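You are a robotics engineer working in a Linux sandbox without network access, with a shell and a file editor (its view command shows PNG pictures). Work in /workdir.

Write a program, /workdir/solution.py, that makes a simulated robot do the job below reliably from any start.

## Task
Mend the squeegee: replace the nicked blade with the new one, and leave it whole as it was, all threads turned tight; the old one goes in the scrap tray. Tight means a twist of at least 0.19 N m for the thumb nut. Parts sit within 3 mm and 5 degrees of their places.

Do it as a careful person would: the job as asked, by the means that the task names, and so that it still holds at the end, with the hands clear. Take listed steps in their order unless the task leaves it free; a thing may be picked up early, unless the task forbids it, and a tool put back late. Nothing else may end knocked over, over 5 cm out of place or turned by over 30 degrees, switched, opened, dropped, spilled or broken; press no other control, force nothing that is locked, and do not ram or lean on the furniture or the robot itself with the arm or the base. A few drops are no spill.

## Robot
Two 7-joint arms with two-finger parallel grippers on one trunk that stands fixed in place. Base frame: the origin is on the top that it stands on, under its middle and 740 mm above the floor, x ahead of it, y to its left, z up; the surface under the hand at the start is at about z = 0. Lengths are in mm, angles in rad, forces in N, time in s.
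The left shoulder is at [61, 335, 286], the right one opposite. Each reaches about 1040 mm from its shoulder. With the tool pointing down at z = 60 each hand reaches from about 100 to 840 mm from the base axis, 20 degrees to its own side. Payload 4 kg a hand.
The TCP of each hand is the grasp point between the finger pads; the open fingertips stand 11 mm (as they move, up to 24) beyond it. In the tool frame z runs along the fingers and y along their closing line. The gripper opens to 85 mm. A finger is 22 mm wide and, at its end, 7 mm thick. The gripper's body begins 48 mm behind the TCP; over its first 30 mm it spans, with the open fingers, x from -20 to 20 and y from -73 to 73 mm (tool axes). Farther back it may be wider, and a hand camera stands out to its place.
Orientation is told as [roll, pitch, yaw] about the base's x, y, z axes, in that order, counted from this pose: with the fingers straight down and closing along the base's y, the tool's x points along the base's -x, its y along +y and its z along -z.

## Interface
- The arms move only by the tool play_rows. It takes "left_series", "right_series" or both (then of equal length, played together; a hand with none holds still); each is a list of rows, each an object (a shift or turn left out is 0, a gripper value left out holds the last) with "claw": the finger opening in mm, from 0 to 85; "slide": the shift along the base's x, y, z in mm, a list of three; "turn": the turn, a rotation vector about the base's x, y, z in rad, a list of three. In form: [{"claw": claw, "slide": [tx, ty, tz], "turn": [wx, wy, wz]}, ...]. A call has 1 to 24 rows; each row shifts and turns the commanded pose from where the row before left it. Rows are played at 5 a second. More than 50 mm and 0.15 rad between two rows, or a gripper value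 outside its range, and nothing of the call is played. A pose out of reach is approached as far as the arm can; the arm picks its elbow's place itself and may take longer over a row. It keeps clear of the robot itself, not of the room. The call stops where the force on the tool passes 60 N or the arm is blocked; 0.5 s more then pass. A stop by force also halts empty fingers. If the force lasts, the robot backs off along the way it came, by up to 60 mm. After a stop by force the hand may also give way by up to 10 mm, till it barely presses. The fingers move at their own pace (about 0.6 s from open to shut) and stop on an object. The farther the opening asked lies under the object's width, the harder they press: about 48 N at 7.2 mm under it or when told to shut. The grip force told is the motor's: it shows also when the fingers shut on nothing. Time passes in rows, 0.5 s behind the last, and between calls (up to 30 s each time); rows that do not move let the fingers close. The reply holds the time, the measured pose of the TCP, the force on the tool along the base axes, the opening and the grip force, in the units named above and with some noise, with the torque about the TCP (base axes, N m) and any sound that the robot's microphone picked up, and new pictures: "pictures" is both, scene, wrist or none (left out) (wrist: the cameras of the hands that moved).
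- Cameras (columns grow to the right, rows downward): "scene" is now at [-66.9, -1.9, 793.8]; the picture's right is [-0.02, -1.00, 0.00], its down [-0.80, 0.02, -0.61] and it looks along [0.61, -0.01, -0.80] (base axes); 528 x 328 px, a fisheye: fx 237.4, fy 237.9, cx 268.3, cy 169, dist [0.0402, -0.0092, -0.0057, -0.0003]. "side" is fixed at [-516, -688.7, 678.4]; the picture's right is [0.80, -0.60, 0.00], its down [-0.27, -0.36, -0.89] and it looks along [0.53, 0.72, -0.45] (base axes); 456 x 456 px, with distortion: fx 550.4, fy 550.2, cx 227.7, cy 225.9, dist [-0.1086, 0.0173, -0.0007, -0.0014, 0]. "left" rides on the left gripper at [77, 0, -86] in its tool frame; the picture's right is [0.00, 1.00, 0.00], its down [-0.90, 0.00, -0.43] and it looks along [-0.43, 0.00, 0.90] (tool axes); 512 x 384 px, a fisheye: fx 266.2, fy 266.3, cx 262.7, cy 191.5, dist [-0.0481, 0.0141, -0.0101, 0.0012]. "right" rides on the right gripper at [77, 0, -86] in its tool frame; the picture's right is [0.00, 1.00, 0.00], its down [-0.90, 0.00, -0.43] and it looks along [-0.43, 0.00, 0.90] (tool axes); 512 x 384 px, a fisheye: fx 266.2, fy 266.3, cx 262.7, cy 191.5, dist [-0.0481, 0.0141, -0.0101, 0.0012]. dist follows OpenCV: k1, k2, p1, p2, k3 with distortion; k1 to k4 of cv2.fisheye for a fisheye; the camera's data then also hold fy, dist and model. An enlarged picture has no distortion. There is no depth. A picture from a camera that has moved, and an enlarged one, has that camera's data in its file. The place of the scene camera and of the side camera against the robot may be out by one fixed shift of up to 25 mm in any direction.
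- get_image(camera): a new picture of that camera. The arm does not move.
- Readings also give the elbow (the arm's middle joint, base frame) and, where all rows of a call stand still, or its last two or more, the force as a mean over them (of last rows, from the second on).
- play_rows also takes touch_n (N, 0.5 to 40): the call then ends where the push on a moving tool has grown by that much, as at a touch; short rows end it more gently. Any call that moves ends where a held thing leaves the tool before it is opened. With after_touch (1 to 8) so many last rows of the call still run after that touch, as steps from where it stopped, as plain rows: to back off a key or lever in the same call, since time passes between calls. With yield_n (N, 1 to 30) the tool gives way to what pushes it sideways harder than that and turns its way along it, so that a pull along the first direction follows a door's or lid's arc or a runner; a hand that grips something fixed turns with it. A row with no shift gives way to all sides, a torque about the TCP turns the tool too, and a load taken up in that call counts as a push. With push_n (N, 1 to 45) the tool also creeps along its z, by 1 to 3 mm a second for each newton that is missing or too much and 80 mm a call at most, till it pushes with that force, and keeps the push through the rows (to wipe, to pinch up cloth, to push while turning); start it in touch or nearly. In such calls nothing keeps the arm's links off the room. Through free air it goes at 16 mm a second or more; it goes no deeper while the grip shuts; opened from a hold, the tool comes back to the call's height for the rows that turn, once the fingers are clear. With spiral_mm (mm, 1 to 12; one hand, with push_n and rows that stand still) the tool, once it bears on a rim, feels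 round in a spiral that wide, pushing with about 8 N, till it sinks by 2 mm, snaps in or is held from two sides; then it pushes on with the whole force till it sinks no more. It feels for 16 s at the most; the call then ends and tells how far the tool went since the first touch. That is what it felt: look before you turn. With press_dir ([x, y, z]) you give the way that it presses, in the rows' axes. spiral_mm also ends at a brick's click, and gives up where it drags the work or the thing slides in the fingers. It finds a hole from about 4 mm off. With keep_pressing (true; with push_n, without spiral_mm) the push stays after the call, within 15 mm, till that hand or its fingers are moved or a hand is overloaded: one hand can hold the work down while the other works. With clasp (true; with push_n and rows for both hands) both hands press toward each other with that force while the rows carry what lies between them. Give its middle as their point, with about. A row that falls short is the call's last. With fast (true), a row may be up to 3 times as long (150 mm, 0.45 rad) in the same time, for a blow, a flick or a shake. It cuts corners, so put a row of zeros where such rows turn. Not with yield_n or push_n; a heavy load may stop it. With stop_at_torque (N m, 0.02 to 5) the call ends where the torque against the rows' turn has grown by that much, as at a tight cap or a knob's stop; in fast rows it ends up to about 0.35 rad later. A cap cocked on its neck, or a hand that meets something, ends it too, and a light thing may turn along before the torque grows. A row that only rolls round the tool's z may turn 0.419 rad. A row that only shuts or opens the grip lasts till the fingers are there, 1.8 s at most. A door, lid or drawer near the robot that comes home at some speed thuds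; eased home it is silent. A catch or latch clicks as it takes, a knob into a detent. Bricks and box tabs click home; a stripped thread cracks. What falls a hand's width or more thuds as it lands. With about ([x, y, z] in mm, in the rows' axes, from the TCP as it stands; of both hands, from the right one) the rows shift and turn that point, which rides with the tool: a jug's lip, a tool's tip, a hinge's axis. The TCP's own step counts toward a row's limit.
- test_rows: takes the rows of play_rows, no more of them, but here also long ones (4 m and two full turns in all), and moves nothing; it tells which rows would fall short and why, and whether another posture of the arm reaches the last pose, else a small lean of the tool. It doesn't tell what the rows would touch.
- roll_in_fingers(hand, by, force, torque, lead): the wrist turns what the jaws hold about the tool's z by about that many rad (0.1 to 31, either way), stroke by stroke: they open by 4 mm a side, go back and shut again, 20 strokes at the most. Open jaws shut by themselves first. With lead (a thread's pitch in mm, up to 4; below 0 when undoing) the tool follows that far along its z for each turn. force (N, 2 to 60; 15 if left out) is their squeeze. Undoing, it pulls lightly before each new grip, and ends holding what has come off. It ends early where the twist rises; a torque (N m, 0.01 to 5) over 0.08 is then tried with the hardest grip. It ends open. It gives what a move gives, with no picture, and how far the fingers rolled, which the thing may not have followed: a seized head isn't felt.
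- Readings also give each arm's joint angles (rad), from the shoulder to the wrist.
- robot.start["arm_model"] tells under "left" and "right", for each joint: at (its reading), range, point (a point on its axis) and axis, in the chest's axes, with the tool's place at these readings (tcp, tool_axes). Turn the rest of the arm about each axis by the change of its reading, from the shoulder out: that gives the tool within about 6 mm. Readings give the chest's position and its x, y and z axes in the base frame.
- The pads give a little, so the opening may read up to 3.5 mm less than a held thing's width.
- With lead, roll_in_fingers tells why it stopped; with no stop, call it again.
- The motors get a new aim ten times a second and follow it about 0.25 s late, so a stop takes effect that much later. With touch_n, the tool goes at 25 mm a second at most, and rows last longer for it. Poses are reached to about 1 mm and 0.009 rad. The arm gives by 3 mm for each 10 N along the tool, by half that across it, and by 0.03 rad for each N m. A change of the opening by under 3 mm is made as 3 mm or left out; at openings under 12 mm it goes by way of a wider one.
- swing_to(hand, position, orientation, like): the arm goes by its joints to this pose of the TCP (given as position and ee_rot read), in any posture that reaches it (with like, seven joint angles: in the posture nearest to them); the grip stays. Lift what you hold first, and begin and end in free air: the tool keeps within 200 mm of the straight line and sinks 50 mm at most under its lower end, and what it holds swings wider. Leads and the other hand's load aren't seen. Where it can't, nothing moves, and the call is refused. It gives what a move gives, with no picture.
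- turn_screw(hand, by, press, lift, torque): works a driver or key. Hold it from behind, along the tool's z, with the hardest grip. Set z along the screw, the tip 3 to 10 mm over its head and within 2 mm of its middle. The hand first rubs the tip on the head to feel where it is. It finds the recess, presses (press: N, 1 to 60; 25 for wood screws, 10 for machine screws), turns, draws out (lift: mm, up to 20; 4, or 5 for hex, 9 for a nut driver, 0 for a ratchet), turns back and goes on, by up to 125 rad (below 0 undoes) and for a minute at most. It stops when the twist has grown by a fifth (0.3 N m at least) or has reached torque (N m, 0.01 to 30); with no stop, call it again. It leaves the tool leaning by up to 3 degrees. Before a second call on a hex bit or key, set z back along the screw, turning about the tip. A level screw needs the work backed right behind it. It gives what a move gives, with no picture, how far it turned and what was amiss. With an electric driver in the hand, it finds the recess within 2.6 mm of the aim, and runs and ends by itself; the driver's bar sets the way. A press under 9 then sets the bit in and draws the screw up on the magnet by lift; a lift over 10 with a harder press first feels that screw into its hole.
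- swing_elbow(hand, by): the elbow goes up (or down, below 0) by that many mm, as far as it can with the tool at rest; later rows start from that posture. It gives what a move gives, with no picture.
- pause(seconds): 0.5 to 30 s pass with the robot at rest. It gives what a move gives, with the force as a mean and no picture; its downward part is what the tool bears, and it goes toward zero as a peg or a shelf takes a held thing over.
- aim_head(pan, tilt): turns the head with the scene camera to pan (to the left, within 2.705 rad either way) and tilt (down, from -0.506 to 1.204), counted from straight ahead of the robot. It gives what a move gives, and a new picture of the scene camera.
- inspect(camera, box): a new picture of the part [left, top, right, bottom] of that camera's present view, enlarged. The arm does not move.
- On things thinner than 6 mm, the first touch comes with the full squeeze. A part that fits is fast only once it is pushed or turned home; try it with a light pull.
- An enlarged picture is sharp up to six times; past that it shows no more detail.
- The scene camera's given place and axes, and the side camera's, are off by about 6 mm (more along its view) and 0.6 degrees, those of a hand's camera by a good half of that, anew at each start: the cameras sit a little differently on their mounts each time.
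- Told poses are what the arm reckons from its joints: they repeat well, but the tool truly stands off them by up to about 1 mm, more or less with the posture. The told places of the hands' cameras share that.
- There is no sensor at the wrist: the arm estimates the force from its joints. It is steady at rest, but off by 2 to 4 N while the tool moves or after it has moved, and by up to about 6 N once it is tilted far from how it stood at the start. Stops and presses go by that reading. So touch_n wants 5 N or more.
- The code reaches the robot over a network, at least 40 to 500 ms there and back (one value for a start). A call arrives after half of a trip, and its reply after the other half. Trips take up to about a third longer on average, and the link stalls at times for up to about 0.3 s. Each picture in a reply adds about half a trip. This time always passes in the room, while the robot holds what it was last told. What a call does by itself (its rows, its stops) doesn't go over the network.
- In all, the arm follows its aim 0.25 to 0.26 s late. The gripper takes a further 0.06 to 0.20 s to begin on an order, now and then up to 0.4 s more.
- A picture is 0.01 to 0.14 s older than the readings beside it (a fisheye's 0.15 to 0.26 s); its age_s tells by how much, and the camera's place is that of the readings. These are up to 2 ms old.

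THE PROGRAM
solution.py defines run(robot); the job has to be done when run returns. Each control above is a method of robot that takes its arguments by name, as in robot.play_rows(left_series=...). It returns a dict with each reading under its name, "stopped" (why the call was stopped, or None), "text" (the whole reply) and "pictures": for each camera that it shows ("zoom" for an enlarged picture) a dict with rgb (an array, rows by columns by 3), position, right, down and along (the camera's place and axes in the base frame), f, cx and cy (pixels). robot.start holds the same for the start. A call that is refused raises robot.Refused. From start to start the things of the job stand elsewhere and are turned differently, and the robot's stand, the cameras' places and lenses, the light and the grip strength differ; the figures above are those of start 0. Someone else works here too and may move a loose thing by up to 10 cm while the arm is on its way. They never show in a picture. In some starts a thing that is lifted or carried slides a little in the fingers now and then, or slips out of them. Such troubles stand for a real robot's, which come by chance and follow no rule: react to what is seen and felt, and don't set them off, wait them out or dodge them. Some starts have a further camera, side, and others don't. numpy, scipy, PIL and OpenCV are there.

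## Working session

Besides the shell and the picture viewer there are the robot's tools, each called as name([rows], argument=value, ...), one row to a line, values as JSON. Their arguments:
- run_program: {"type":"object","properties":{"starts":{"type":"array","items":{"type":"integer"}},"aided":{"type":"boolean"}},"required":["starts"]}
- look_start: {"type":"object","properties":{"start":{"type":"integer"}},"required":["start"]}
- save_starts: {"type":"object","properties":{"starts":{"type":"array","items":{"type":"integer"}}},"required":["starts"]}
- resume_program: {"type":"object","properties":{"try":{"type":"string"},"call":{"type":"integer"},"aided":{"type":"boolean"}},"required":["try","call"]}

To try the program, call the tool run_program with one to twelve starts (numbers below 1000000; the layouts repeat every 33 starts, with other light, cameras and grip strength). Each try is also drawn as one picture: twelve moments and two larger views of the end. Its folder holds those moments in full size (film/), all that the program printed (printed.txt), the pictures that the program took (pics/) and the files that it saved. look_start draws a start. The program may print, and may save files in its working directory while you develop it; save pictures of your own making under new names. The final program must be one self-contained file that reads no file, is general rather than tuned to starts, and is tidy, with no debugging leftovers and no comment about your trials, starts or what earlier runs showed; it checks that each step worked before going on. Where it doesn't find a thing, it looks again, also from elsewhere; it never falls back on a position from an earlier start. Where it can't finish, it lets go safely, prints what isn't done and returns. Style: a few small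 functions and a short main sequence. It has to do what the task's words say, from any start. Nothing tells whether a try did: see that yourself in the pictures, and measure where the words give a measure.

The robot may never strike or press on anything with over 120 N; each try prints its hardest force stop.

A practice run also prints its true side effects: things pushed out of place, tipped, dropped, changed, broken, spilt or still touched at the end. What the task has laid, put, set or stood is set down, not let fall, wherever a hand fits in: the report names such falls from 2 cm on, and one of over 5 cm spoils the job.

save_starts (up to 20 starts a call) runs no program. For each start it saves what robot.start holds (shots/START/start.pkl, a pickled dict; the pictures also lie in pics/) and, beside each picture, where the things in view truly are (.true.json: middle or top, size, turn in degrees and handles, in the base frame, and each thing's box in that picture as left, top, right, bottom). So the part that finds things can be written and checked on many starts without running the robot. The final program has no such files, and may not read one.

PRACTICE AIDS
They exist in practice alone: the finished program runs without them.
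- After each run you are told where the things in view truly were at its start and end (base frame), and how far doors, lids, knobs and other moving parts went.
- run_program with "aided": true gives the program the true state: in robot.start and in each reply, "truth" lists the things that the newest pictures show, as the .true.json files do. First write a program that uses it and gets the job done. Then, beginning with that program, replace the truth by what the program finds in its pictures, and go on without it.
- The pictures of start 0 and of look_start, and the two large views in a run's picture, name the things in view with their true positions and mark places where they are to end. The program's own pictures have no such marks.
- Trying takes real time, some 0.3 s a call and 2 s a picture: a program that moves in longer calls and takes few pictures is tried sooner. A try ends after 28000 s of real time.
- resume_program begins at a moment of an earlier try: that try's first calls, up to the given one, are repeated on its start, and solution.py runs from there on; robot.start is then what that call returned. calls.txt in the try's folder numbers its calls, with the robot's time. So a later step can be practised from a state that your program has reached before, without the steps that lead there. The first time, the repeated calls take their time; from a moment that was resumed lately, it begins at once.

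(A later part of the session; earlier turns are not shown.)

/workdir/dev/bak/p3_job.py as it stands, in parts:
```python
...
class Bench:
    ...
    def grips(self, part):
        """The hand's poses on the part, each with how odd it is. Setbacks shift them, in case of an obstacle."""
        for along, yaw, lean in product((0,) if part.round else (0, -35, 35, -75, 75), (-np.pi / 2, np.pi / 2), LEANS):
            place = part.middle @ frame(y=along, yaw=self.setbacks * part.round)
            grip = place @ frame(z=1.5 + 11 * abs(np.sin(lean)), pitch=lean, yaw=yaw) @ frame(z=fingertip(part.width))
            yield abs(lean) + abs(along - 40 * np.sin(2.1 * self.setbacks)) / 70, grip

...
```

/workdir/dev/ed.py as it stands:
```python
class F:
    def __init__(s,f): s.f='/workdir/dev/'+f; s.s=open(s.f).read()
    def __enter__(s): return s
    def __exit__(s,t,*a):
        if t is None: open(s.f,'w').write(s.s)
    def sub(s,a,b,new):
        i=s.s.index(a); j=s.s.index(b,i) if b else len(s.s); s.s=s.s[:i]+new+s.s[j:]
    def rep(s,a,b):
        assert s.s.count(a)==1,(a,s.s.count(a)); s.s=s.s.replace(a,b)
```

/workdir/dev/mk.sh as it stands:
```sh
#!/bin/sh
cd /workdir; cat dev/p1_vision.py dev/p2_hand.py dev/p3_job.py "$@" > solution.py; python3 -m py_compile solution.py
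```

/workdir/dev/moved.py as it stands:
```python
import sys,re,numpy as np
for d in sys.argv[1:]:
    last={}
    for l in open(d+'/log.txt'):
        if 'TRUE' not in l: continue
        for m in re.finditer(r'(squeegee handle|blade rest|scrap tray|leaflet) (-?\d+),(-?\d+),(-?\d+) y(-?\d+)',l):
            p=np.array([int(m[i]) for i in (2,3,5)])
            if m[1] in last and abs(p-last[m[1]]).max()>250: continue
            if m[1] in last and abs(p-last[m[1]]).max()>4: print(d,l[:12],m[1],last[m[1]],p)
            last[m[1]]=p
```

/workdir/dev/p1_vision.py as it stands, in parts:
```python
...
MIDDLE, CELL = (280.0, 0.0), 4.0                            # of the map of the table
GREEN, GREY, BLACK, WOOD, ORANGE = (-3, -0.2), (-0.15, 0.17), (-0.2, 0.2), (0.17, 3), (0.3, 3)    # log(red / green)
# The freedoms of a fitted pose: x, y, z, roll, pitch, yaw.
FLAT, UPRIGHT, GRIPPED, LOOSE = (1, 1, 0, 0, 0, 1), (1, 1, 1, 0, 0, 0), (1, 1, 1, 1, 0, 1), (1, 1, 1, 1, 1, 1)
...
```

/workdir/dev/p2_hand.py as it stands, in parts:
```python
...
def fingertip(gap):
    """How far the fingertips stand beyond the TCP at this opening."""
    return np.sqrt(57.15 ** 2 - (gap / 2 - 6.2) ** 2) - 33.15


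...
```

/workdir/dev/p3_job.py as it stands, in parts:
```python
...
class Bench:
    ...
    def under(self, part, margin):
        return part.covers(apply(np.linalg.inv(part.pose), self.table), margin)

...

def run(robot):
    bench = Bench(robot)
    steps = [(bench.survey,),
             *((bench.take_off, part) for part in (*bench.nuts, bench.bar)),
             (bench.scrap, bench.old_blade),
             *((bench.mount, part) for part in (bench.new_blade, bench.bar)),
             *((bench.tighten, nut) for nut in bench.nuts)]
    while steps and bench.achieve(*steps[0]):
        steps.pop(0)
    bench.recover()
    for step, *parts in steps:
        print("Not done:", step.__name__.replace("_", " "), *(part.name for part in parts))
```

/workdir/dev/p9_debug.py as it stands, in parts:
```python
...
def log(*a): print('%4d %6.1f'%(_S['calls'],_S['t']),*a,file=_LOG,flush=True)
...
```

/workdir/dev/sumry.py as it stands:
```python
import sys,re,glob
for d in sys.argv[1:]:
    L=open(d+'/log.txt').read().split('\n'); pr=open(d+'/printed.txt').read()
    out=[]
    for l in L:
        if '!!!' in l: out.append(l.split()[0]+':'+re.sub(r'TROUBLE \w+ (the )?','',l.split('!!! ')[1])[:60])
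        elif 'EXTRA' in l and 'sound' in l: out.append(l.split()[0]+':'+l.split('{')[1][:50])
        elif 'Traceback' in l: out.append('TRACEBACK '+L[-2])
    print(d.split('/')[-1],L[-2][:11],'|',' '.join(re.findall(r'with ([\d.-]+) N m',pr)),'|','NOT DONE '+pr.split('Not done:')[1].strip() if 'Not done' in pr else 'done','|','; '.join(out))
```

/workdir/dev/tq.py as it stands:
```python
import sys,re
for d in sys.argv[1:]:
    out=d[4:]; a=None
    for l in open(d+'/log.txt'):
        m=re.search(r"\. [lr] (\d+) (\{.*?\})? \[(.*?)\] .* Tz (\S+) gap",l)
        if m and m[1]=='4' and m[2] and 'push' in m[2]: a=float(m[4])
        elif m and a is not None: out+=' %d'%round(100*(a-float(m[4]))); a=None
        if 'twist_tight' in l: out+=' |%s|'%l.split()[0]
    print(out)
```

run_program(starts=[209,210,211,212,213,214,215,216,217,218,219])

```text
start 209: the program ran to its end; ended at 1694 s after 672 calls; force stops 0; side effects: none; picture: runs/035_start209/film.png
truly, at the start (base frame, mm): squeegee handle middle [276.0, -13.0, 18.0], turned -91.0 degrees; new blade middle [252.0, 322.0, 17.0], turned -87.0 degrees; clamp bar middle [243.0, -13.0, 25.0], turned -91.0 degrees; thumb nut middle [244.0, 49.0, 36.0], turned -91.0 degrees; thumb nut middle [243.0, -75.0, 36.0], turned -91.0 degrees; nicked blade middle [230.0, -13.0, 16.0], turned -91.0 degrees; scrap top [362.0, -338.0, 4.0], turned -116.0 degrees; leaflet middle [493.0, 63.0, 133.0], turned -96.0 degrees; scrap tray middle [362.0, -338.0, 15.0], turned -116.0 degrees; screen ink pot middle [620.0, -488.0, 65.0], turned -102.0 degrees; blade rest middle [252.0, 322.0, 6.0], turned -87.0 degrees
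truly, at the end (base frame, mm): squeegee handle middle [279.0, -13.0, 18.0], turned -91.0 degrees; new blade middle [232.0, -13.0, 16.0], turned -91.0 degrees; clamp bar middle [246.0, -12.0, 25.0], turned -90.0 degrees; thumb nut middle [246.0, 49.0, 36.0], turned 117.0 degrees; thumb nut middle [245.0, -75.0, 36.0], turned 138.0 degrees; nicked blade middle [363.0, -340.0, 9.0], turned -116.0 degrees; scrap top [362.0, -338.0, 4.0], turned -116.0 degrees; cloud piece middle [344.0, -883.0, 12.0], turned -78.0 degrees; headland piece middle [232.0, -875.0, 12.0], turned -73.0 degrees; relief ink tin middle [620.0, -712.0, 35.0], turned -84.0 degrees; sky piece middle [330.0, -1004.0, 12.0], turned -99.0 degrees; relief ink tin middle [640.0, -832.0, 28.0], turned -67.0 degrees; hull piece middle [220.0, -1012.0, 12.0], turned -104.0 degrees
Setback: the clamp bar is not in the fingers.
The first nut resists with 0.25 N m.
The second nut resists with 0.24 N m.

start 210: the program ran to its end; ended at 1515 s after 595 calls; force stops 0; side effects: none; picture: runs/035_start210/film.png
truly, at the start (base frame, mm): squeegee handle middle [275.0, -23.0, 18.0], turned -65.0 degrees; new blade middle [252.0, 302.0, 17.0], turned -84.0 degrees; clamp bar middle [245.0, -37.0, 25.0], turned -65.0 degrees; thumb nut middle [220.0, 19.0, 36.0], turned -65.0 degrees; thumb nut middle [271.0, -93.0, 36.0], turned -65.0 degrees; nicked blade middle [234.0, -43.0, 16.0], turned -65.0 degrees; scrap top [299.0, -333.0, 4.0], turned -81.0 degrees; leaflet middle [505.0, 39.0, 133.0], turned -92.0 degrees; scrap tray middle [299.0, -333.0, 15.0], turned -81.0 degrees; screen ink pot middle [620.0, -488.0, 65.0], turned -102.0 degrees; blade rest middle [252.0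, 302.0, 6.0], turned -84.0 degrees
truly, at the end (base frame, mm): squeegee handle middle [274.0, -22.0, 18.0], turned -66.0 degrees; new blade middle [232.0, -41.0, 16.0], turned -66.0 degrees; clamp bar middle [244.0, -35.0, 25.0], turned -66.0 degrees; thumb nut middle [219.0, 21.0, 36.0], turned 139.0 degrees; thumb nut middle [270.0, -92.0, 36.0], turned 155.0 degrees; nicked blade middle [299.0, -335.0, 9.0], turned -80.0 degrees; scrap top [299.0, -333.0, 4.0], turned -81.0 degrees; cloud piece middle [344.0, -883.0, 12.0], turned -78.0 degrees; headland piece middle [232.0, -875.0, 12.0], turned -73.0 degrees; relief ink tin middle [620.0, -712.0, 35.0], turned -84.0 degrees; sky piece middle [329.0, -1004.0, 12.0], turned -99.0 degrees; hull piece middle [219.0, -1012.0, 12.0], turned -104.0 degrees; relief ink tin middle [640.0, -832.0, 28.0], turned -67.0 degrees
The first nut resists with 0.34 N m.
The second nut resists with 0.31 N m.

start 211: the program ran to its end; ended at 1441 s after 610 calls; force stops 0; side effects: none; picture: runs/035_start211/film.png
truly, at the start (base frame, mm): squeegee handle middle [265.0, 9.0, 18.0], turned -101.0 degrees; new blade middle [188.0, 299.0, 17.0], turned -91.0 degrees; clamp bar middle [233.0, 16.0, 25.0], turned -101.0 degrees; thumb nut middle [245.0, 77.0, 36.0], turned -101.0 degrees; thumb nut middle [220.0, -45.0, 36.0], turned -101.0 degrees; nicked blade middle [220.0, 18.0, 16.0], turned -101.0 degrees; scrap top [369.0, -345.0, 4.0], turned -93.0 degrees; scrap tray middle [369.0, -345.0, 15.0], turned -93.0 degrees; leaflet middle [577.0, 10.0, 133.0], turned -85.0 degrees; screen ink pot middle [620.0, -488.0, 65.0], turned -102.0 degrees; blade rest middle [188.0, 299.0,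 6.0], turned -91.0 degrees
truly, at the end (base frame, mm): squeegee handle middle [267.0, 10.0, 18.0], turned -102.0 degrees; new blade middle [223.0, 19.0, 16.0], turned -102.0 degrees; clamp bar middle [236.0, 17.0, 25.0], turned -102.0 degrees; thumb nut middle [248.0, 77.0, 36.0], turned 105.0 degrees; thumb nut middle [222.0, -44.0, 36.0], turned 101.0 degrees; nicked blade middle [369.0, -346.0, 9.0], turned -93.0 degrees; scrap top [369.0, -345.0, 4.0], turned -93.0 degrees; cloud piece middle [344.0, -883.0, 12.0], turned -78.0 degrees; headland piece middle [232.0, -875.0, 12.0], turned -73.0 degrees; relief ink tin middle [620.0, -712.0, 35.0], turned -84.0 degrees; sky piece middle [330.0, -1004.0, 12.0], turned -99.0 degrees; relief ink tin middle [640.0, -832.0, 28.0], turned -67.0 degrees; hull piece middle [220.0, -1012.0, 12.0], turned -104.0 degrees
The first nut resists with 0.29 N m.
The second nut resists with 0.33 N m.

start 212: the program ran to its end; ended at 1709 s after 681 calls; force stops 0; side effects: none; picture: runs/035_start212/film.png
truly, at the start (base frame, mm): squeegee handle middle [239.0, 215.0, 18.0], turned -99.0 degrees; new blade middle [198.0, 501.0, 17.0], turned -117.0 degrees; clamp bar middle [206.0, 220.0, 25.0], turned -99.0 degrees; thumb nut middle [216.0, 281.0, 36.0], turned -99.0 degrees; thumb nut middle [197.0, 158.0, 36.0], turned -99.0 degrees; nicked blade middle [193.0, 222.0, 16.0], turned -99.0 degrees; scrap top [185.0, -90.0, 4.0], turned -81.0 degrees; leaflet middle [477.0, 146.0, 133.0], turned -76.0 degrees; scrap tray middle [185.0, -90.0, 15.0], turned -81.0 degrees; blade rest middle [198.0, 501.0, 6.0], turned -117.0 degrees
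truly, at the end (base frame, mm): squeegee handle middle [238.0, 218.0, 18.0], turned -99.0 degrees; new blade middle [192.0, 226.0, 16.0], turned -100.0 degrees; clamp bar middle [205.0, 223.0, 25.0], turned -100.0 degrees; thumb nut middle [215.0, 284.0, 36.0], turned 116.0 degrees; thumb nut middle [195.0, 162.0, 36.0], turned 118.0 degrees; nicked blade middle [185.0, -92.0, 9.0], turned -81.0 degrees; scrap top [185.0, -90.0, 4.0], turned -81.0 degrees; sky piece middle [330.0, -804.0, 12.0], turned -99.0 degrees; cloud piece middle [344.0, -683.0, 12.0], turned -78.0 degrees; headland piece middle [232.0, -675.0, 12.0], turned -73.0 degrees; hull piece middle [220.0, -812.0, 12.0], turned -104.0 degrees; blade rest middle [198.0, 501.0, 6.0], turned -117.0 degrees; relief ink tin middle [640.0, -632.0, 28.0], turned -67.0 degrees
Setback: the left hand did not get there: out of reach.
The first nut resists with 0.28 N m.
The second nut resists with 0.29 N m.

start 213: the program ran to its end; ended at 1360 s after 563 calls; force stops 0; side effects: none; picture: runs/035_start213/film.png
truly, at the start (base frame, mm): squeegee handle middle [257.0, 28.0, 18.0], turned -132.0 degrees; new blade middle [254.0, 340.0, 17.0], turned -101.0 degrees; clamp bar middle [233.0, 50.0, 25.0], turned -132.0 degrees; thumb nut middle [274.0, 96.0, 36.0], turned -132.0 degrees; thumb nut middle [192.0, 3.0, 36.0], turned -132.0 degrees; nicked blade middle [223.0, 58.0, 16.0], turned -132.0 degrees; scrap top [235.0, -283.0, 4.0], turned -111.0 degrees; leaflet middle [573.0, 25.0, 133.0], turned -83.0 degrees; blade rest middle [254.0, 340.0, 6.0], turned -101.0 degrees; scrap tray middle [235.0, -283.0, 15.0], turned -111.0 degrees
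truly, at the end (base frame, mm): squeegee handle middle [260.0, 30.0, 18.0], turned -132.0 degrees; new blade middle [227.0, 61.0, 16.0], turned -132.0 degrees; clamp bar middle [237.0, 52.0, 25.0], turned -132.0 degrees; thumb nut middle [278.0, 98.0, 36.0], turned 71.0 degrees; thumb nut middle [194.0, 6.0, 36.0], turned 91.0 degrees; nicked blade middle [237.0, -281.0, 9.0], turned -111.0 degrees; scrap top [235.0, -283.0, 4.0], turned -111.0 degrees; cloud piece middle [344.0, -883.0, 12.0], turned -78.0 degrees; headland piece middle [232.0, -875.0, 12.0], turned -73.0 degrees; relief ink tin middle [620.0, -712.0, 35.0], turned -84.0 degrees; sky piece middle [330.0, -1004.0, 12.0], turned -99.0 degrees; hull piece middle [220.0, -1012.0, 12.0], turned -104.0 degrees; relief ink tin middle [640.0, -832.0, 28.0], turned -67.0 degrees
The first nut resists with 0.26 N m.
The second nut resists with 0.33 N m.

start 214: the program ran to its end; ended at 1500 s after 597 calls; force stops 0; side effects: none; picture: runs/035_start214/film.png
truly, at the start (base frame, mm): squeegee handle middle [301.0, 48.0, 18.0], turned -17.0 degrees; new blade middle [307.0, 305.0, 17.0], turned -100.0 degrees; clamp bar middle [291.0, 16.0, 25.0], turned -17.0 degrees; thumb nut middle [232.0, 35.0, 36.0], turned -17.0 degrees; thumb nut middle [351.0, -2.0, 36.0], turned -17.0 degrees; nicked blade middle [288.0, 4.0, 16.0], turned -17.0 degrees; scrap top [301.0, -349.0, 4.0], turned -112.0 degrees; leaflet middle [544.0, -46.0, 133.0], turned -93.0 degrees; blade rest middle [307.0, 305.0, 6.0], turned -100.0 degrees; scrap tray middle [301.0, -349.0, 15.0], turned -112.0 degrees; screen ink pot middle [620.0, -488.0, 65.0], turned -102.0 degrees
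truly, at the end (base frame, mm): squeegee handle middle [302.0, 52.0, 18.0], turned -17.0 degrees; new blade middle [288.0, 8.0, 16.0], turned -17.0 degrees; clamp bar middle [292.0, 20.0, 25.0], turned -18.0 degrees; thumb nut middle [233.0, 39.0, 36.0], turned -155.0 degrees; thumb nut middle [352.0, 2.0, 36.0], turned -176.0 degrees; nicked blade middle [300.0, -347.0, 9.0], turned 67.0 degrees; scrap top [301.0, -349.0, 4.0], turned -112.0 degrees; cloud piece middle [344.0, -883.0, 12.0], turned -78.0 degrees; headland piece middle [232.0, -875.0, 12.0], turned -73.0 degrees; relief ink tin middle [620.0, -712.0, 35.0], turned -84.0 degrees; sky piece middle [330.0, -1004.0, 12.0], turned -99.0 degrees; hull piece middle [220.0, -1012.0, 12.0], turned -104.0 degrees; relief ink tin middle [640.0, -832.0, 28.0], turned -67.0 degrees
The first nut resists with 0.38 N m.
The second nut resists with 0.32 N m.

start 215: the program ran to its end; ended at 1532 s after 646 calls; force stops 0; side effects: none; picture: runs/035_start215/film.png
truly, at the start (base frame, mm): squeegee handle middle [327.0, -128.0, 18.0], turned -138.0 degrees; new blade middle [147.0, 161.0, 17.0], turned -87.0 degrees; clamp bar middle [305.0, -103.0, 25.0], turned -138.0 degrees; thumb nut middle [351.0, -62.0, 36.0], turned -138.0 degrees; thumb nut middle [258.0, -145.0, 36.0], turned -138.0 degrees; nicked blade middle [296.0, -94.0, 16.0], turned -138.0 degrees; scrap top [345.0, -411.0, 4.0], turned -100.0 degrees; leaflet middle [580.0, -83.0, 133.0], turned -89.0 degrees; screen ink pot middle [620.0, -588.0, 65.0], turned -102.0 degrees; scrap tray middle [345.0, -411.0, 15.0], turned -100.0 degrees; relief ink tin middle [620.0, -812.0, 35.0], turned -84.0 degrees
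truly, at the end (base frame, mm): squeegee handle middle [329.0, -129.0, 18.0], turned -138.0 degrees; new blade middle [298.0, -94.0, 16.0], turned -138.0 degrees; clamp bar middle [307.0, -104.0, 25.0], turned -139.0 degrees; thumb nut middle [353.0, -63.0, 36.0], turned 74.0 degrees; thumb nut middle [260.0, -146.0, 36.0], turned 68.0 degrees; nicked blade middle [345.0, -411.0, 9.0], turned -100.0 degrees; scrap top [345.0, -411.0, 4.0], turned -100.0 degrees; cloud piece middle [344.0, -983.0, 12.0], turned -78.0 degrees; relief ink tin middle [620.0, -812.0, 35.0], turned -84.0 degrees; screen ink pot middle [620.0, -588.0, 65.0], turned -102.0 degrees; headland piece middle [233.0, -975.0, 12.0], turned -73.0 degrees
The first nut resists with 0.26 N m.
The second nut resists with 0.32 N m.

start 216: the program ran to its end; ended at 1718 s after 627 calls; force stops 0; side effects: none; picture: runs/035_start216/film.png
truly, at the start (base frame, mm): squeegee handle middle [380.0, 36.0, 18.0], turned -98.0 degrees; new blade middle [385.0, 289.0, 17.0], turned -89.0 degrees; clamp bar middle [348.0, 41.0, 25.0], turned -99.0 degrees; thumb nut middle [357.0, 102.0, 36.0], turned -98.0 degrees; thumb nut middle [339.0, -20.0, 36.0], turned -98.0 degrees; nicked blade middle [335.0, 43.0, 16.0], turned -98.0 degrees; scrap top [274.0, -258.0, 4.0], turned -95.0 degrees; blade rest middle [385.0, 289.0, 6.0], turned -89.0 degrees; leaflet middle [579.0, -10.0, 133.0], turned -89.0 degrees; scrap tray middle [274.0, -258.0, 15.0], turned -95.0 degrees
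truly, at the end (base frame, mm): squeegee handle middle [382.0, 36.0, 18.0], turned -98.0 degrees; new blade middle [337.0, 43.0, 16.0], turned -98.0 degrees; clamp bar middle [350.0, 42.0, 25.0], turned -99.0 degrees; thumb nut middle [359.0, 102.0, 36.0], turned 120.0 degrees; thumb nut middle [340.0, -20.0, 36.0], turned 122.0 degrees; nicked blade middle [273.0, -258.0, 9.0], turned -95.0 degrees; scrap top [274.0, -258.0, 4.0], turned -95.0 degrees; cloud piece middle [344.0, -883.0, 12.0], turned -78.0 degrees; headland piece middle [232.0, -875.0, 12.0], turned -73.0 degrees; relief ink tin middle [620.0, -712.0, 35.0], turned -84.0 degrees; sky piece middle [329.0, -1004.0, 12.0], turned -99.0 degrees; relief ink tin middle [640.0, -832.0, 28.0], turned -67.0 degrees; hull piece middle [219.0, -1012.0, 12.0], turned -104.0 degrees
The first nut resists with 0.29 N m.
The second nut resists with 0.27 N m.

start 217: the program ran to its end; ended at 1405 s after 607 calls; force stops 0; side effects: none; picture: runs/035_start217/film.png
truly, at the start (base frame, mm): squeegee handle middle [340.0, -62.0, 18.0], turned -64.0 degrees; new blade middle [141.0, 154.0, 17.0], turned -90.0 degrees; clamp bar middle [310.0, -76.0, 25.0], turned -64.0 degrees; thumb nut middle [284.0, -20.0, 36.0], turned -64.0 degrees; thumb nut middle [337.0, -132.0, 36.0], turned -64.0 degrees; nicked blade middle [298.0, -82.0, 16.0], turned -64.0 degrees; scrap top [291.0, -426.0, 4.0], turned -89.0 degrees; leaflet middle [598.0, -91.0, 133.0], turned -89.0 degrees; scrap tray middle [291.0, -426.0, 15.0], turned -89.0 degrees; screen ink pot middle [620.0, -588.0, 65.0], turned -102.0 degrees
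truly, at the end (base frame, mm): squeegee handle middle [341.0, -58.0, 18.0], turned -65.0 degrees; new blade middle [300.0, -78.0, 16.0], turned -65.0 degrees; clamp bar middle [311.0, -72.0, 25.0], turned -65.0 degrees; thumb nut middle [284.0, -16.0, 36.0], turned 141.0 degrees; thumb nut middle [337.0, -128.0, 36.0], turned 140.0 degrees; nicked blade middle [292.0, -424.0, 9.0], turned -88.0 degrees; scrap top [291.0, -426.0, 4.0], turned -89.0 degrees; cloud piece middle [344.0, -983.0, 12.0], turned -78.0 degrees; relief ink tin middle [620.0, -812.0, 35.0], turned -84.0 degrees; screen ink pot middle [620.0, -588.0, 65.0], turned -102.0 degrees; headland piece middle [233.0, -975.0, 12.0], turned -73.0 degrees
The first nut resists with 0.35 N m.
The second nut resists with 0.31 N m.

start 218: the program ran to its end; ended at 1898 s after 773 calls; force stops 0; side effects: none; picture: runs/035_start218/film.png
truly, at the start (base frame, mm): squeegee handle middle [219.0, -26.0, 18.0], turned -92.0 degrees; new blade middle [164.0, 259.0, 17.0], turned -82.0 degrees; clamp bar middle [186.0, -25.0, 25.0], turned -92.0 degrees; thumb nut middle [189.0, 37.0, 36.0], turned -92.0 degrees; thumb nut middle [184.0, -87.0, 36.0], turned -92.0 degrees; nicked blade middle [173.0, -25.0, 16.0], turned -92.0 degrees; scrap top [324.0, -377.0, 4.0], turned -101.0 degrees; leaflet middle [480.0, 20.0, 133.0], turned -85.0 degrees; scrap tray middle [324.0, -377.0, 15.0], turned -101.0 degrees; screen ink pot middle [620.0, -538.0, 65.0], turned -102.0 degrees
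truly, at the end (base frame, mm): squeegee handle middle [220.0, -27.0, 18.0], turned -91.0 degrees; new blade middle [173.0, -26.0, 16.0], turned -91.0 degrees; clamp bar middle [187.0, -26.0, 25.0], turned -91.0 degrees; thumb nut middle [187.0, 36.0, 36.0], turned 139.0 degrees; thumb nut middle [186.0, -88.0, 36.0], turned 131.0 degrees; nicked blade middle [323.0, -378.0, 9.0], turned -101.0 degrees; scrap top [324.0, -377.0, 4.0], turned -101.0 degrees; cloud piece middle [344.0, -933.0, 12.0], turned -78.0 degrees; headland piece middle [232.0, -925.0, 12.0], turned -73.0 degrees; relief ink tin middle [620.0, -762.0, 35.0], turned -84.0 degrees; screen ink pot middle [620.0, -538.0, 65.0], turned -102.0 degrees
Setback: the nicked blade is not in the fingers.
Setback: the nicked blade is not where it should be.
The first nut resists with 0.31 N m.
The second nut resists with 0.32 N m.

start 219: the program ran to its end; ended at 1503 s after 597 calls; force stops 0; side effects: none; picture: runs/035_start219/film.png
truly, at the start (base frame, mm): squeegee handle middle [262.0, 74.0, 18.0], turned -47.0 degrees; new blade middle [293.0, 331.0, 17.0], turned -105.0 degrees; clamp bar middle [238.0, 51.0, 25.0], turned -47.0 degrees; thumb nut middle [195.0, 96.0, 36.0], turned -47.0 degrees; thumb nut middle [280.0, 6.0, 36.0], turned -47.0 degrees; nicked blade middle [228.0, 42.0, 16.0], turned -47.0 degrees; scrap top [325.0, -298.0, 4.0], turned -97.0 degrees; leaflet middle [512.0, 8.0, 133.0], turned -90.0 degrees; blade rest middle [293.0, 331.0, 6.0], turned -105.0 degrees; scrap tray middle [325.0, -298.0, 15.0], turned -97.0 degrees; screen ink pot middle [570.0, -438.0, 65.0], turned -102.0 degrees
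truly, at the end (base frame, mm): squeegee handle middle [263.0, 74.0, 18.0], turned -46.0 degrees; new blade middle [230.0, 42.0, 16.0], turned -45.0 degrees; clamp bar middle [240.0, 51.0, 25.0], turned -45.0 degrees; thumb nut middle [196.0, 95.0, 36.0], turned 167.0 degrees; thumb nut middle [283.0, 7.0, 36.0], turned 177.0 degrees; nicked blade middle [324.0, -300.0, 9.0], turned -97.0 degrees; scrap top [325.0, -298.0, 4.0], turned -97.0 degrees; cloud piece middle [294.0, -833.0, 12.0], turned -78.0 degrees; headland piece middle [182.0, -825.0, 12.0], turned -73.0 degrees; relief ink tin middle [570.0, -662.0, 35.0], turned -84.0 degrees; sky piece middle [280.0, -954.0, 12.0], turned -99.0 degrees; relief ink tin middle [590.0, -782.0, 28.0], turned -67.0 degrees; hull piece middle [170.0, -962.0, 12.0], turned -104.0 degrees
The first nut resists with 0.34 N m.
The second nut resists with 0.25 N m.
```

```bash
cd /workdir/runs; cat ../dev/seat | head -12; cat ../dev/rel.py | head -20; python3 ../dev/tq.py 035_start209 035_start213 035_start215 035_start219 | cut -c1-220; for s in 212 218 209; do python3 ../dev/sumry.py 035_start$s | cut -c1-200; done; n=$(grep -m1 'TROUBLE' 035_start212/log.txt | awk '{print $1}'); ../dev/lg 035_start212 $((n-7)) $((n+6)) '\. [lr] |>>|TROUBLE' 140; cat 035_start209/printed.txt | head; head -5 035_start209/calls.txt | cut -c1-200
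```

```text
#!/bin/sh
for d in "$@"; do echo -n "${d#0*start}: "; grep -E 'lower \w+ \[\S+ \S+ (35|29).0' $d/log.txt | awk '{if($7=="29.0"){g=$NF; printf "(%s)",g} else printf "%.1f ",$NF-g}'; echo -n " "; done; echo
import sys,glob,pickle,numpy as np
for d in sys.argv[1:]:
    out={'first nut':[],'second nut':[]}
    for f in sorted(glob.glob(d+'/m*.pkl')):
        m=pickle.load(open(f,'rb'))
        if 'nut' not in m['part'] or m['result'][0]<0.6 or m['result'][1][2,3]<20: continue
        T=m['truth']; H=[t for t in T if t['name'] in('squeegee handle','clamp bar')]
        n=min((t for t in T if t['name']=='thumb nut'),key=lambda t:np.linalg.norm(t['centre']-m['result'][1][:3,3]))
        out[m['part']].append('%d@%d(%.1f)'%((n['yaw']-H[0]['yaw'])%360 if H else -1,n['centre'][2],m['result'][1][2,3]-29))
    print(d[4:],' | '.join(' '.join(v) for v in out.values()))
start209 -5 -4 -5 3 -11 3 29 42 |556| 1 5 -16 0 -10 7 27 39 |654|
start213 4 4 -1 3 11 -1 -2 22 1 3 -2 32 48 |434| 6 6 -16 0 -12 13 16 -5 -3 -10 3 2 17 52 31 |545|
start215 6 -5 -6 -14 -6 -6 -4 -3 -2 -12 -2 -2 -6 -8 -3 -9 -2 21 16 42 |493| -2 -10 -6 -7 5 -10 -4 -8 -7 -2 -5 -2 1 -3 -4 -5 -11 -3 9 -22 38 37 20 |628|
start219 -2 1 2 1 3 -8 5 14 25 20 56 |472| 9 7 1 8 3 6 3 17 44 8 22 |579|
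035_start212  681 1708.8 | 0.28 0.29 | done | 364:left hand did not get there: out of reach
035_start218  773 1897.7 | 0.31 0.32 | done | 259:nicked blade is not in the fingers; 354:nicked blade is not where it should be
035_start209  672 1693.7 | 0.25 0.24 | done | 399:clamp bar is not in the fingers
359 . l 2 [208,330.4,71.6] [-0.006,0.53,1.426] F [-1.4,-1.3,-1.8] Tz 0.15 gap 56 39.7 
360 . l 24 touch [224.4,344.8,45] [-0.004,0.529,1.424] F [-0.8,-0.4,-2] Tz 0.12 gap 56 39.9 stopped in row 23 (left hand): the force on the 
361 . l 7 [225.4,345.3,71.2] [-0.005,0.529,1.423] F [-2.2,0.4,-2.6] Tz 0.04 gap 56 40.2 
364 . l 8 [252.7,341,71] [0.002,0.237,1.422] F [-0.9,1.4,-2.1] Tz 0.05 gap 56 40.1 
364 !!! TROUBLE lower the left hand did not get there: out of reach
364 >> recover 
365 . l 10 [253.1,341.7,73.4] [0.002,0.237,1.424] F [-1,-0.2,-1.4] Tz 0.18 gap 56 39.8 
366 . l 19 [359.4,598.3,69.3] [0.004,0.237,1.424] F [-1.7,-2.1,-3.4] Tz 0 gap 56 40 
367 . l 24 touch [360.2,598,24.6] [0.004,0.236,1.424] F [-1.5,-1,0.8] Tz 0.18 gap 56 40 stopped in row 24 (left hand): the force on the tool
368 . l 1 touch [360.6,598.3,24.6] [0.004,0.236,1.424] F [-2.3,-0.3,8.4] Tz 0.08 gap 56 39.9 
368 >> release left
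369 . l 1 [360.6,598.5,24.5] [0.004,0.236,1.424] F [-1.5,-0.4,0.7] Tz 0.12 gap 66.4 0.1 
370 . l 5 [360.5,598.2,108.3] [0.002,0.234,1.424] F [-0.9,-1,-0.2] Tz 0.09 gap 66.4 0 
Setback: the clamp bar is not in the fingers.
The first nut resists with 0.25 N m.
The second nut resists with 0.24 N m.
1 5.3 s play_rows
2 6.7 s play_rows
3 8.8 s play_rows
4 10.5 s play_rows
5 11.9 s play_rows
```

View /workdir/runs/035_start218/film.png

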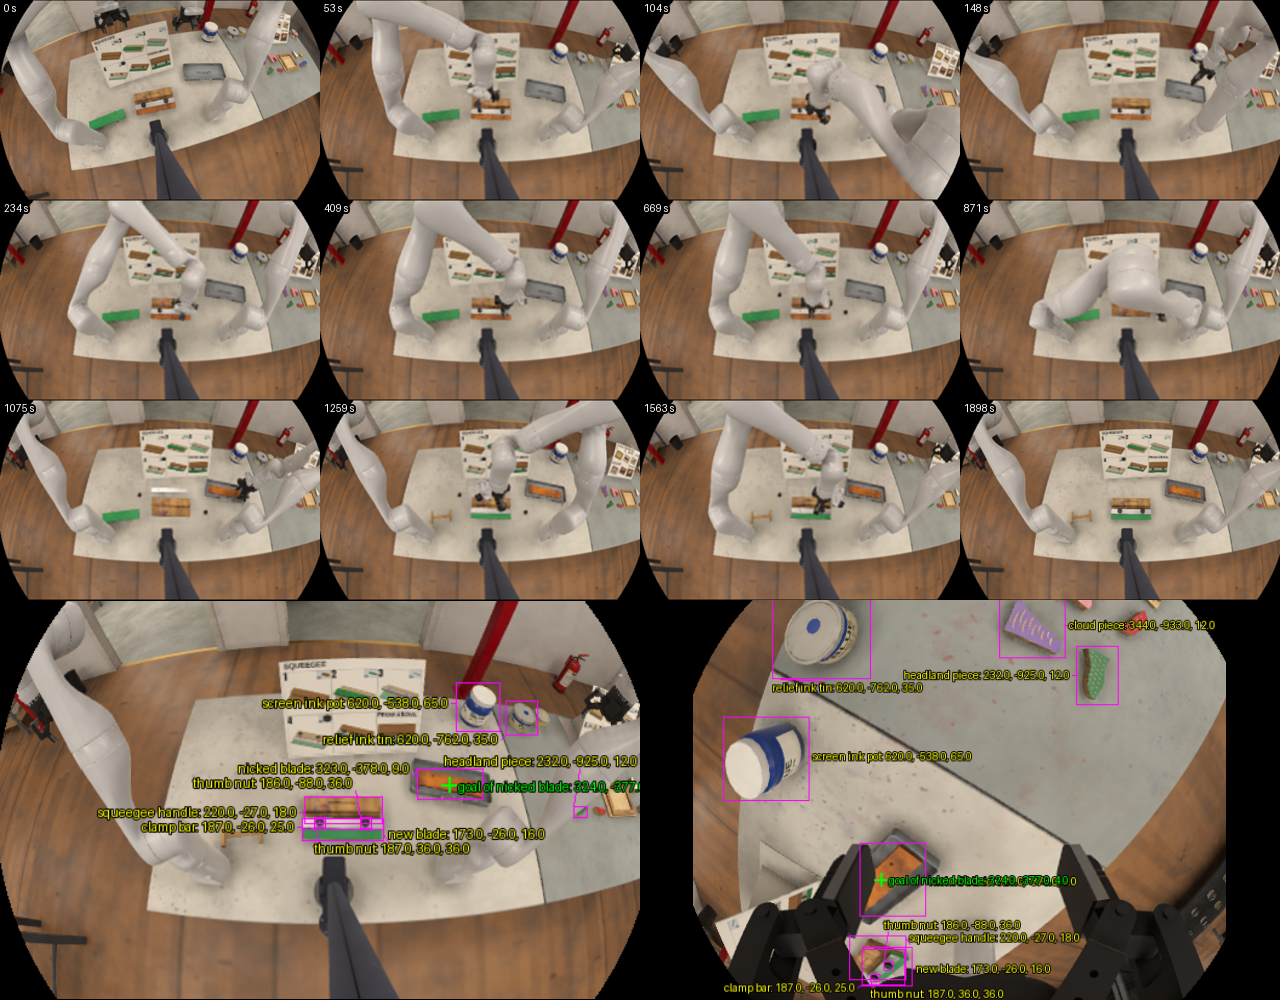

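```bash
cd /workdir/dev; awk 'length>118{print FILENAME":"FNR": "length": "$0}' p1_vision.py p2_hand.py p3_job.py; cat p1_vision.py p2_hand.py p3_job.py > /tmp/all.py; python3 -m pyflakes /tmp/all.py 2>&1 | head; for n in $(grep -oE '^\s*def \w+' /tmp/all.py | awk '{print $2}') $(grep -oE '\b[A-Z_]{4,}\b' /tmp/all.py | sort -u); do c=$(grep -oE "\b$n\b" /tmp/all.py | wc -l); [ $c -lt 2 ] && echo unused $n; done
```

```text
p3_job.py:68: 119:         """The score that makes a place worth a close look: low where the part just was, high among the tall things."""
p3_job.py:143: 120:         taken = np.any([self.clutter, self.under(self.handle, 27), *(self.under(other, 5) for other in others)], axis=0)
p3_job.py:163: 125:         tips = [*product((-13, 0, 13), np.outer((-1, 1), part.width / 2 + np.array([4, 13])).flat, [-fingertip(part.width)])]
p3_job.py:169: 121:         """The hand's poses on the part, each with how odd it is. Setbacks shift them, in case of an unknown obstacle."""
p3_job.py:211: 119:         """Release the held part once it goes right down on the goal; till then measure it anew and try round about."""
python3.13: No module named pyflakes
unused run
unused BORDER_REPLICATE
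unused INTER_LINEAR
```

```bash
cd /workdir/dev; cat > e18.py <<'EOF'
from ed import F
with F('p3_job.py') as f:
    f.rep('"""The score that makes a place worth a close look: low where the part just was, high among the tall things."""',
          '"""The score that makes a place worth a close look: low where the part was, high among tall things."""')
    f.rep('''        taken = np.any([self.clutter, self.under(self.handle, 27), *(self.under(other, 5) for other in others)], axis=0)
''','''        taken = self.clutter | self.under(self.handle, 27) | np.any([self.under(other, 5) for other in others], 0)
''')
    f.rep('''        tips = [*product((-13, 0, 13), np.outer((-1, 1), part.width / 2 + np.array([4, 13])).flat, [-fingertip(part.width)])]
''','''        tips = [(x, side * (part.width / 2 + y), -fingertip(part.width))
                for x, y, side in product((-13, 0, 13), (4, 13), (-1, 1))]
''')
    f.rep("Setbacks shift them, in case of an unknown obstacle.","Setbacks shift them, in case of an obstacle.")
    f.rep('"""Release the held part once it goes right down on the goal; till then measure it anew and try round about."""',
          '"""Release the held part once it goes right down on the goal; till then measure it and try round about."""')
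    f.rep('''def run(robot):
''','''def run(robot):
    """Take the squeegee apart, scrap its blade and put it together again with the new one."""
''')
with F('p1_vision.py') as f:
    f.rep('''GREEN, GREY, BLACK, WOOD, ORANGE = (-3, -0.2), (-0.15, 0.17), (-0.2, 0.2), (0.17, 3), (0.3, 3)    # log(red / green)
''','''# Colours, as ranges of log(red / green).
GREEN, GREY, BLACK, WOOD, ORANGE = (-3, -0.2), (-0.15, 0.17), (-0.2, 0.2), (0.17, 3), (0.3, 3)
''')
EOF
python3 e18.py; ./mk.sh dev/p9_debug.py; cd ../runs; python3 ../dev/moved.py 035_start* | cut -c1-160; ../dev/seat 034_start* 035_start* | cut -c1-900; ../dev/lg 035_start218 259 356 'measure nicked|TROUBLE|find|grasp|fit ' 150 | head -14
```

```text
198: (0.01)2.2 -0.3 (0.03)-0.1  199: (0.50)-0.4 (-0.57)-0.3  200: (0.64)1.4 -0.2 (0.20)-0.7  201: (0.97)-0.3 (0.33)-0.1  202: (-0.41)-0.1 (-0.66)-0.1  203: (-0.29)1.9 1.8 1.9 1.9 0.0 (-0.40)-0.2  204: (-0.59)-0.3 (0.23)-0.2  205: (0.94)-0.3 (0.48)0.1  206: (1.45)-0.4 (0.89)-0.2 (0.29)-0.5 (1.25)-0.4  207: (0.40)-0.3 (-0.83)-2.9  208: (0.10)-0.2 (0.21)0.0  209: (0.67)-0.3 (0.19)0.0  210: (-0.28)-0.4 (-0.16)-0.2  211: (0.25)-0.4 (0.05)-0.3  212: (0.10)-0.3 (0.70)-0.2  213: (0.42)-0.3 (0.86)-0.1  214: (0.05)-0.2 (0.50)-0.2  215: (0.29)-0.3 (0.24)-0.3  216: (0.02)-0.4 (0.64)-0.1  217: (-0.65)0.0 (-0.99)-0.1  218: (0.12)-0.3 (0.57)-2.5  219: (0.71)-0.2 (0.54)-0.2  
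259 !!! TROUBLE lower the nicked blade is not in the fingers
277 measure nicked blade [230 -128.7 0 0 0 -4.2] -> (0.43,[228.5 -127 11.3 -1.4 0 -1.7])
289 measure nicked blade [229 -101.1 13 0 0 -2] -> (0.82,[228.6 -100.9 30.4 0 -27.4 -1.9])
289 find nicked blade -> False (4.2s)
311 >> grasp left nicked blade [-12.5 -77.9 21.8 -1.7 8.6 -90.3]
317 fit v058 [228.6 -100.9 30.4 0 -27.4 -1.9] -> ([228.3 -100.6 30.2 0 -27.4 -1.9],0.97)
332 measure nicked blade [311.5 354.5 1.5 0.1 -1.5 15.4] -> (0.98,[311.8 354.6 0.6 0.2 -1.5 15.3])
332 find nicked blade -> False 
347 >> grasp right nicked blade [-13 23.9 24 0 -34.4 90]
354 fit v063 [311.8 354.6 0.6 0.2 -1.5 15.3] -> ([316.8 360.2 0.8 0.1 -1.5 18.3],0.04)
354 !!! TROUBLE grasp the nicked blade is not where it should be
```

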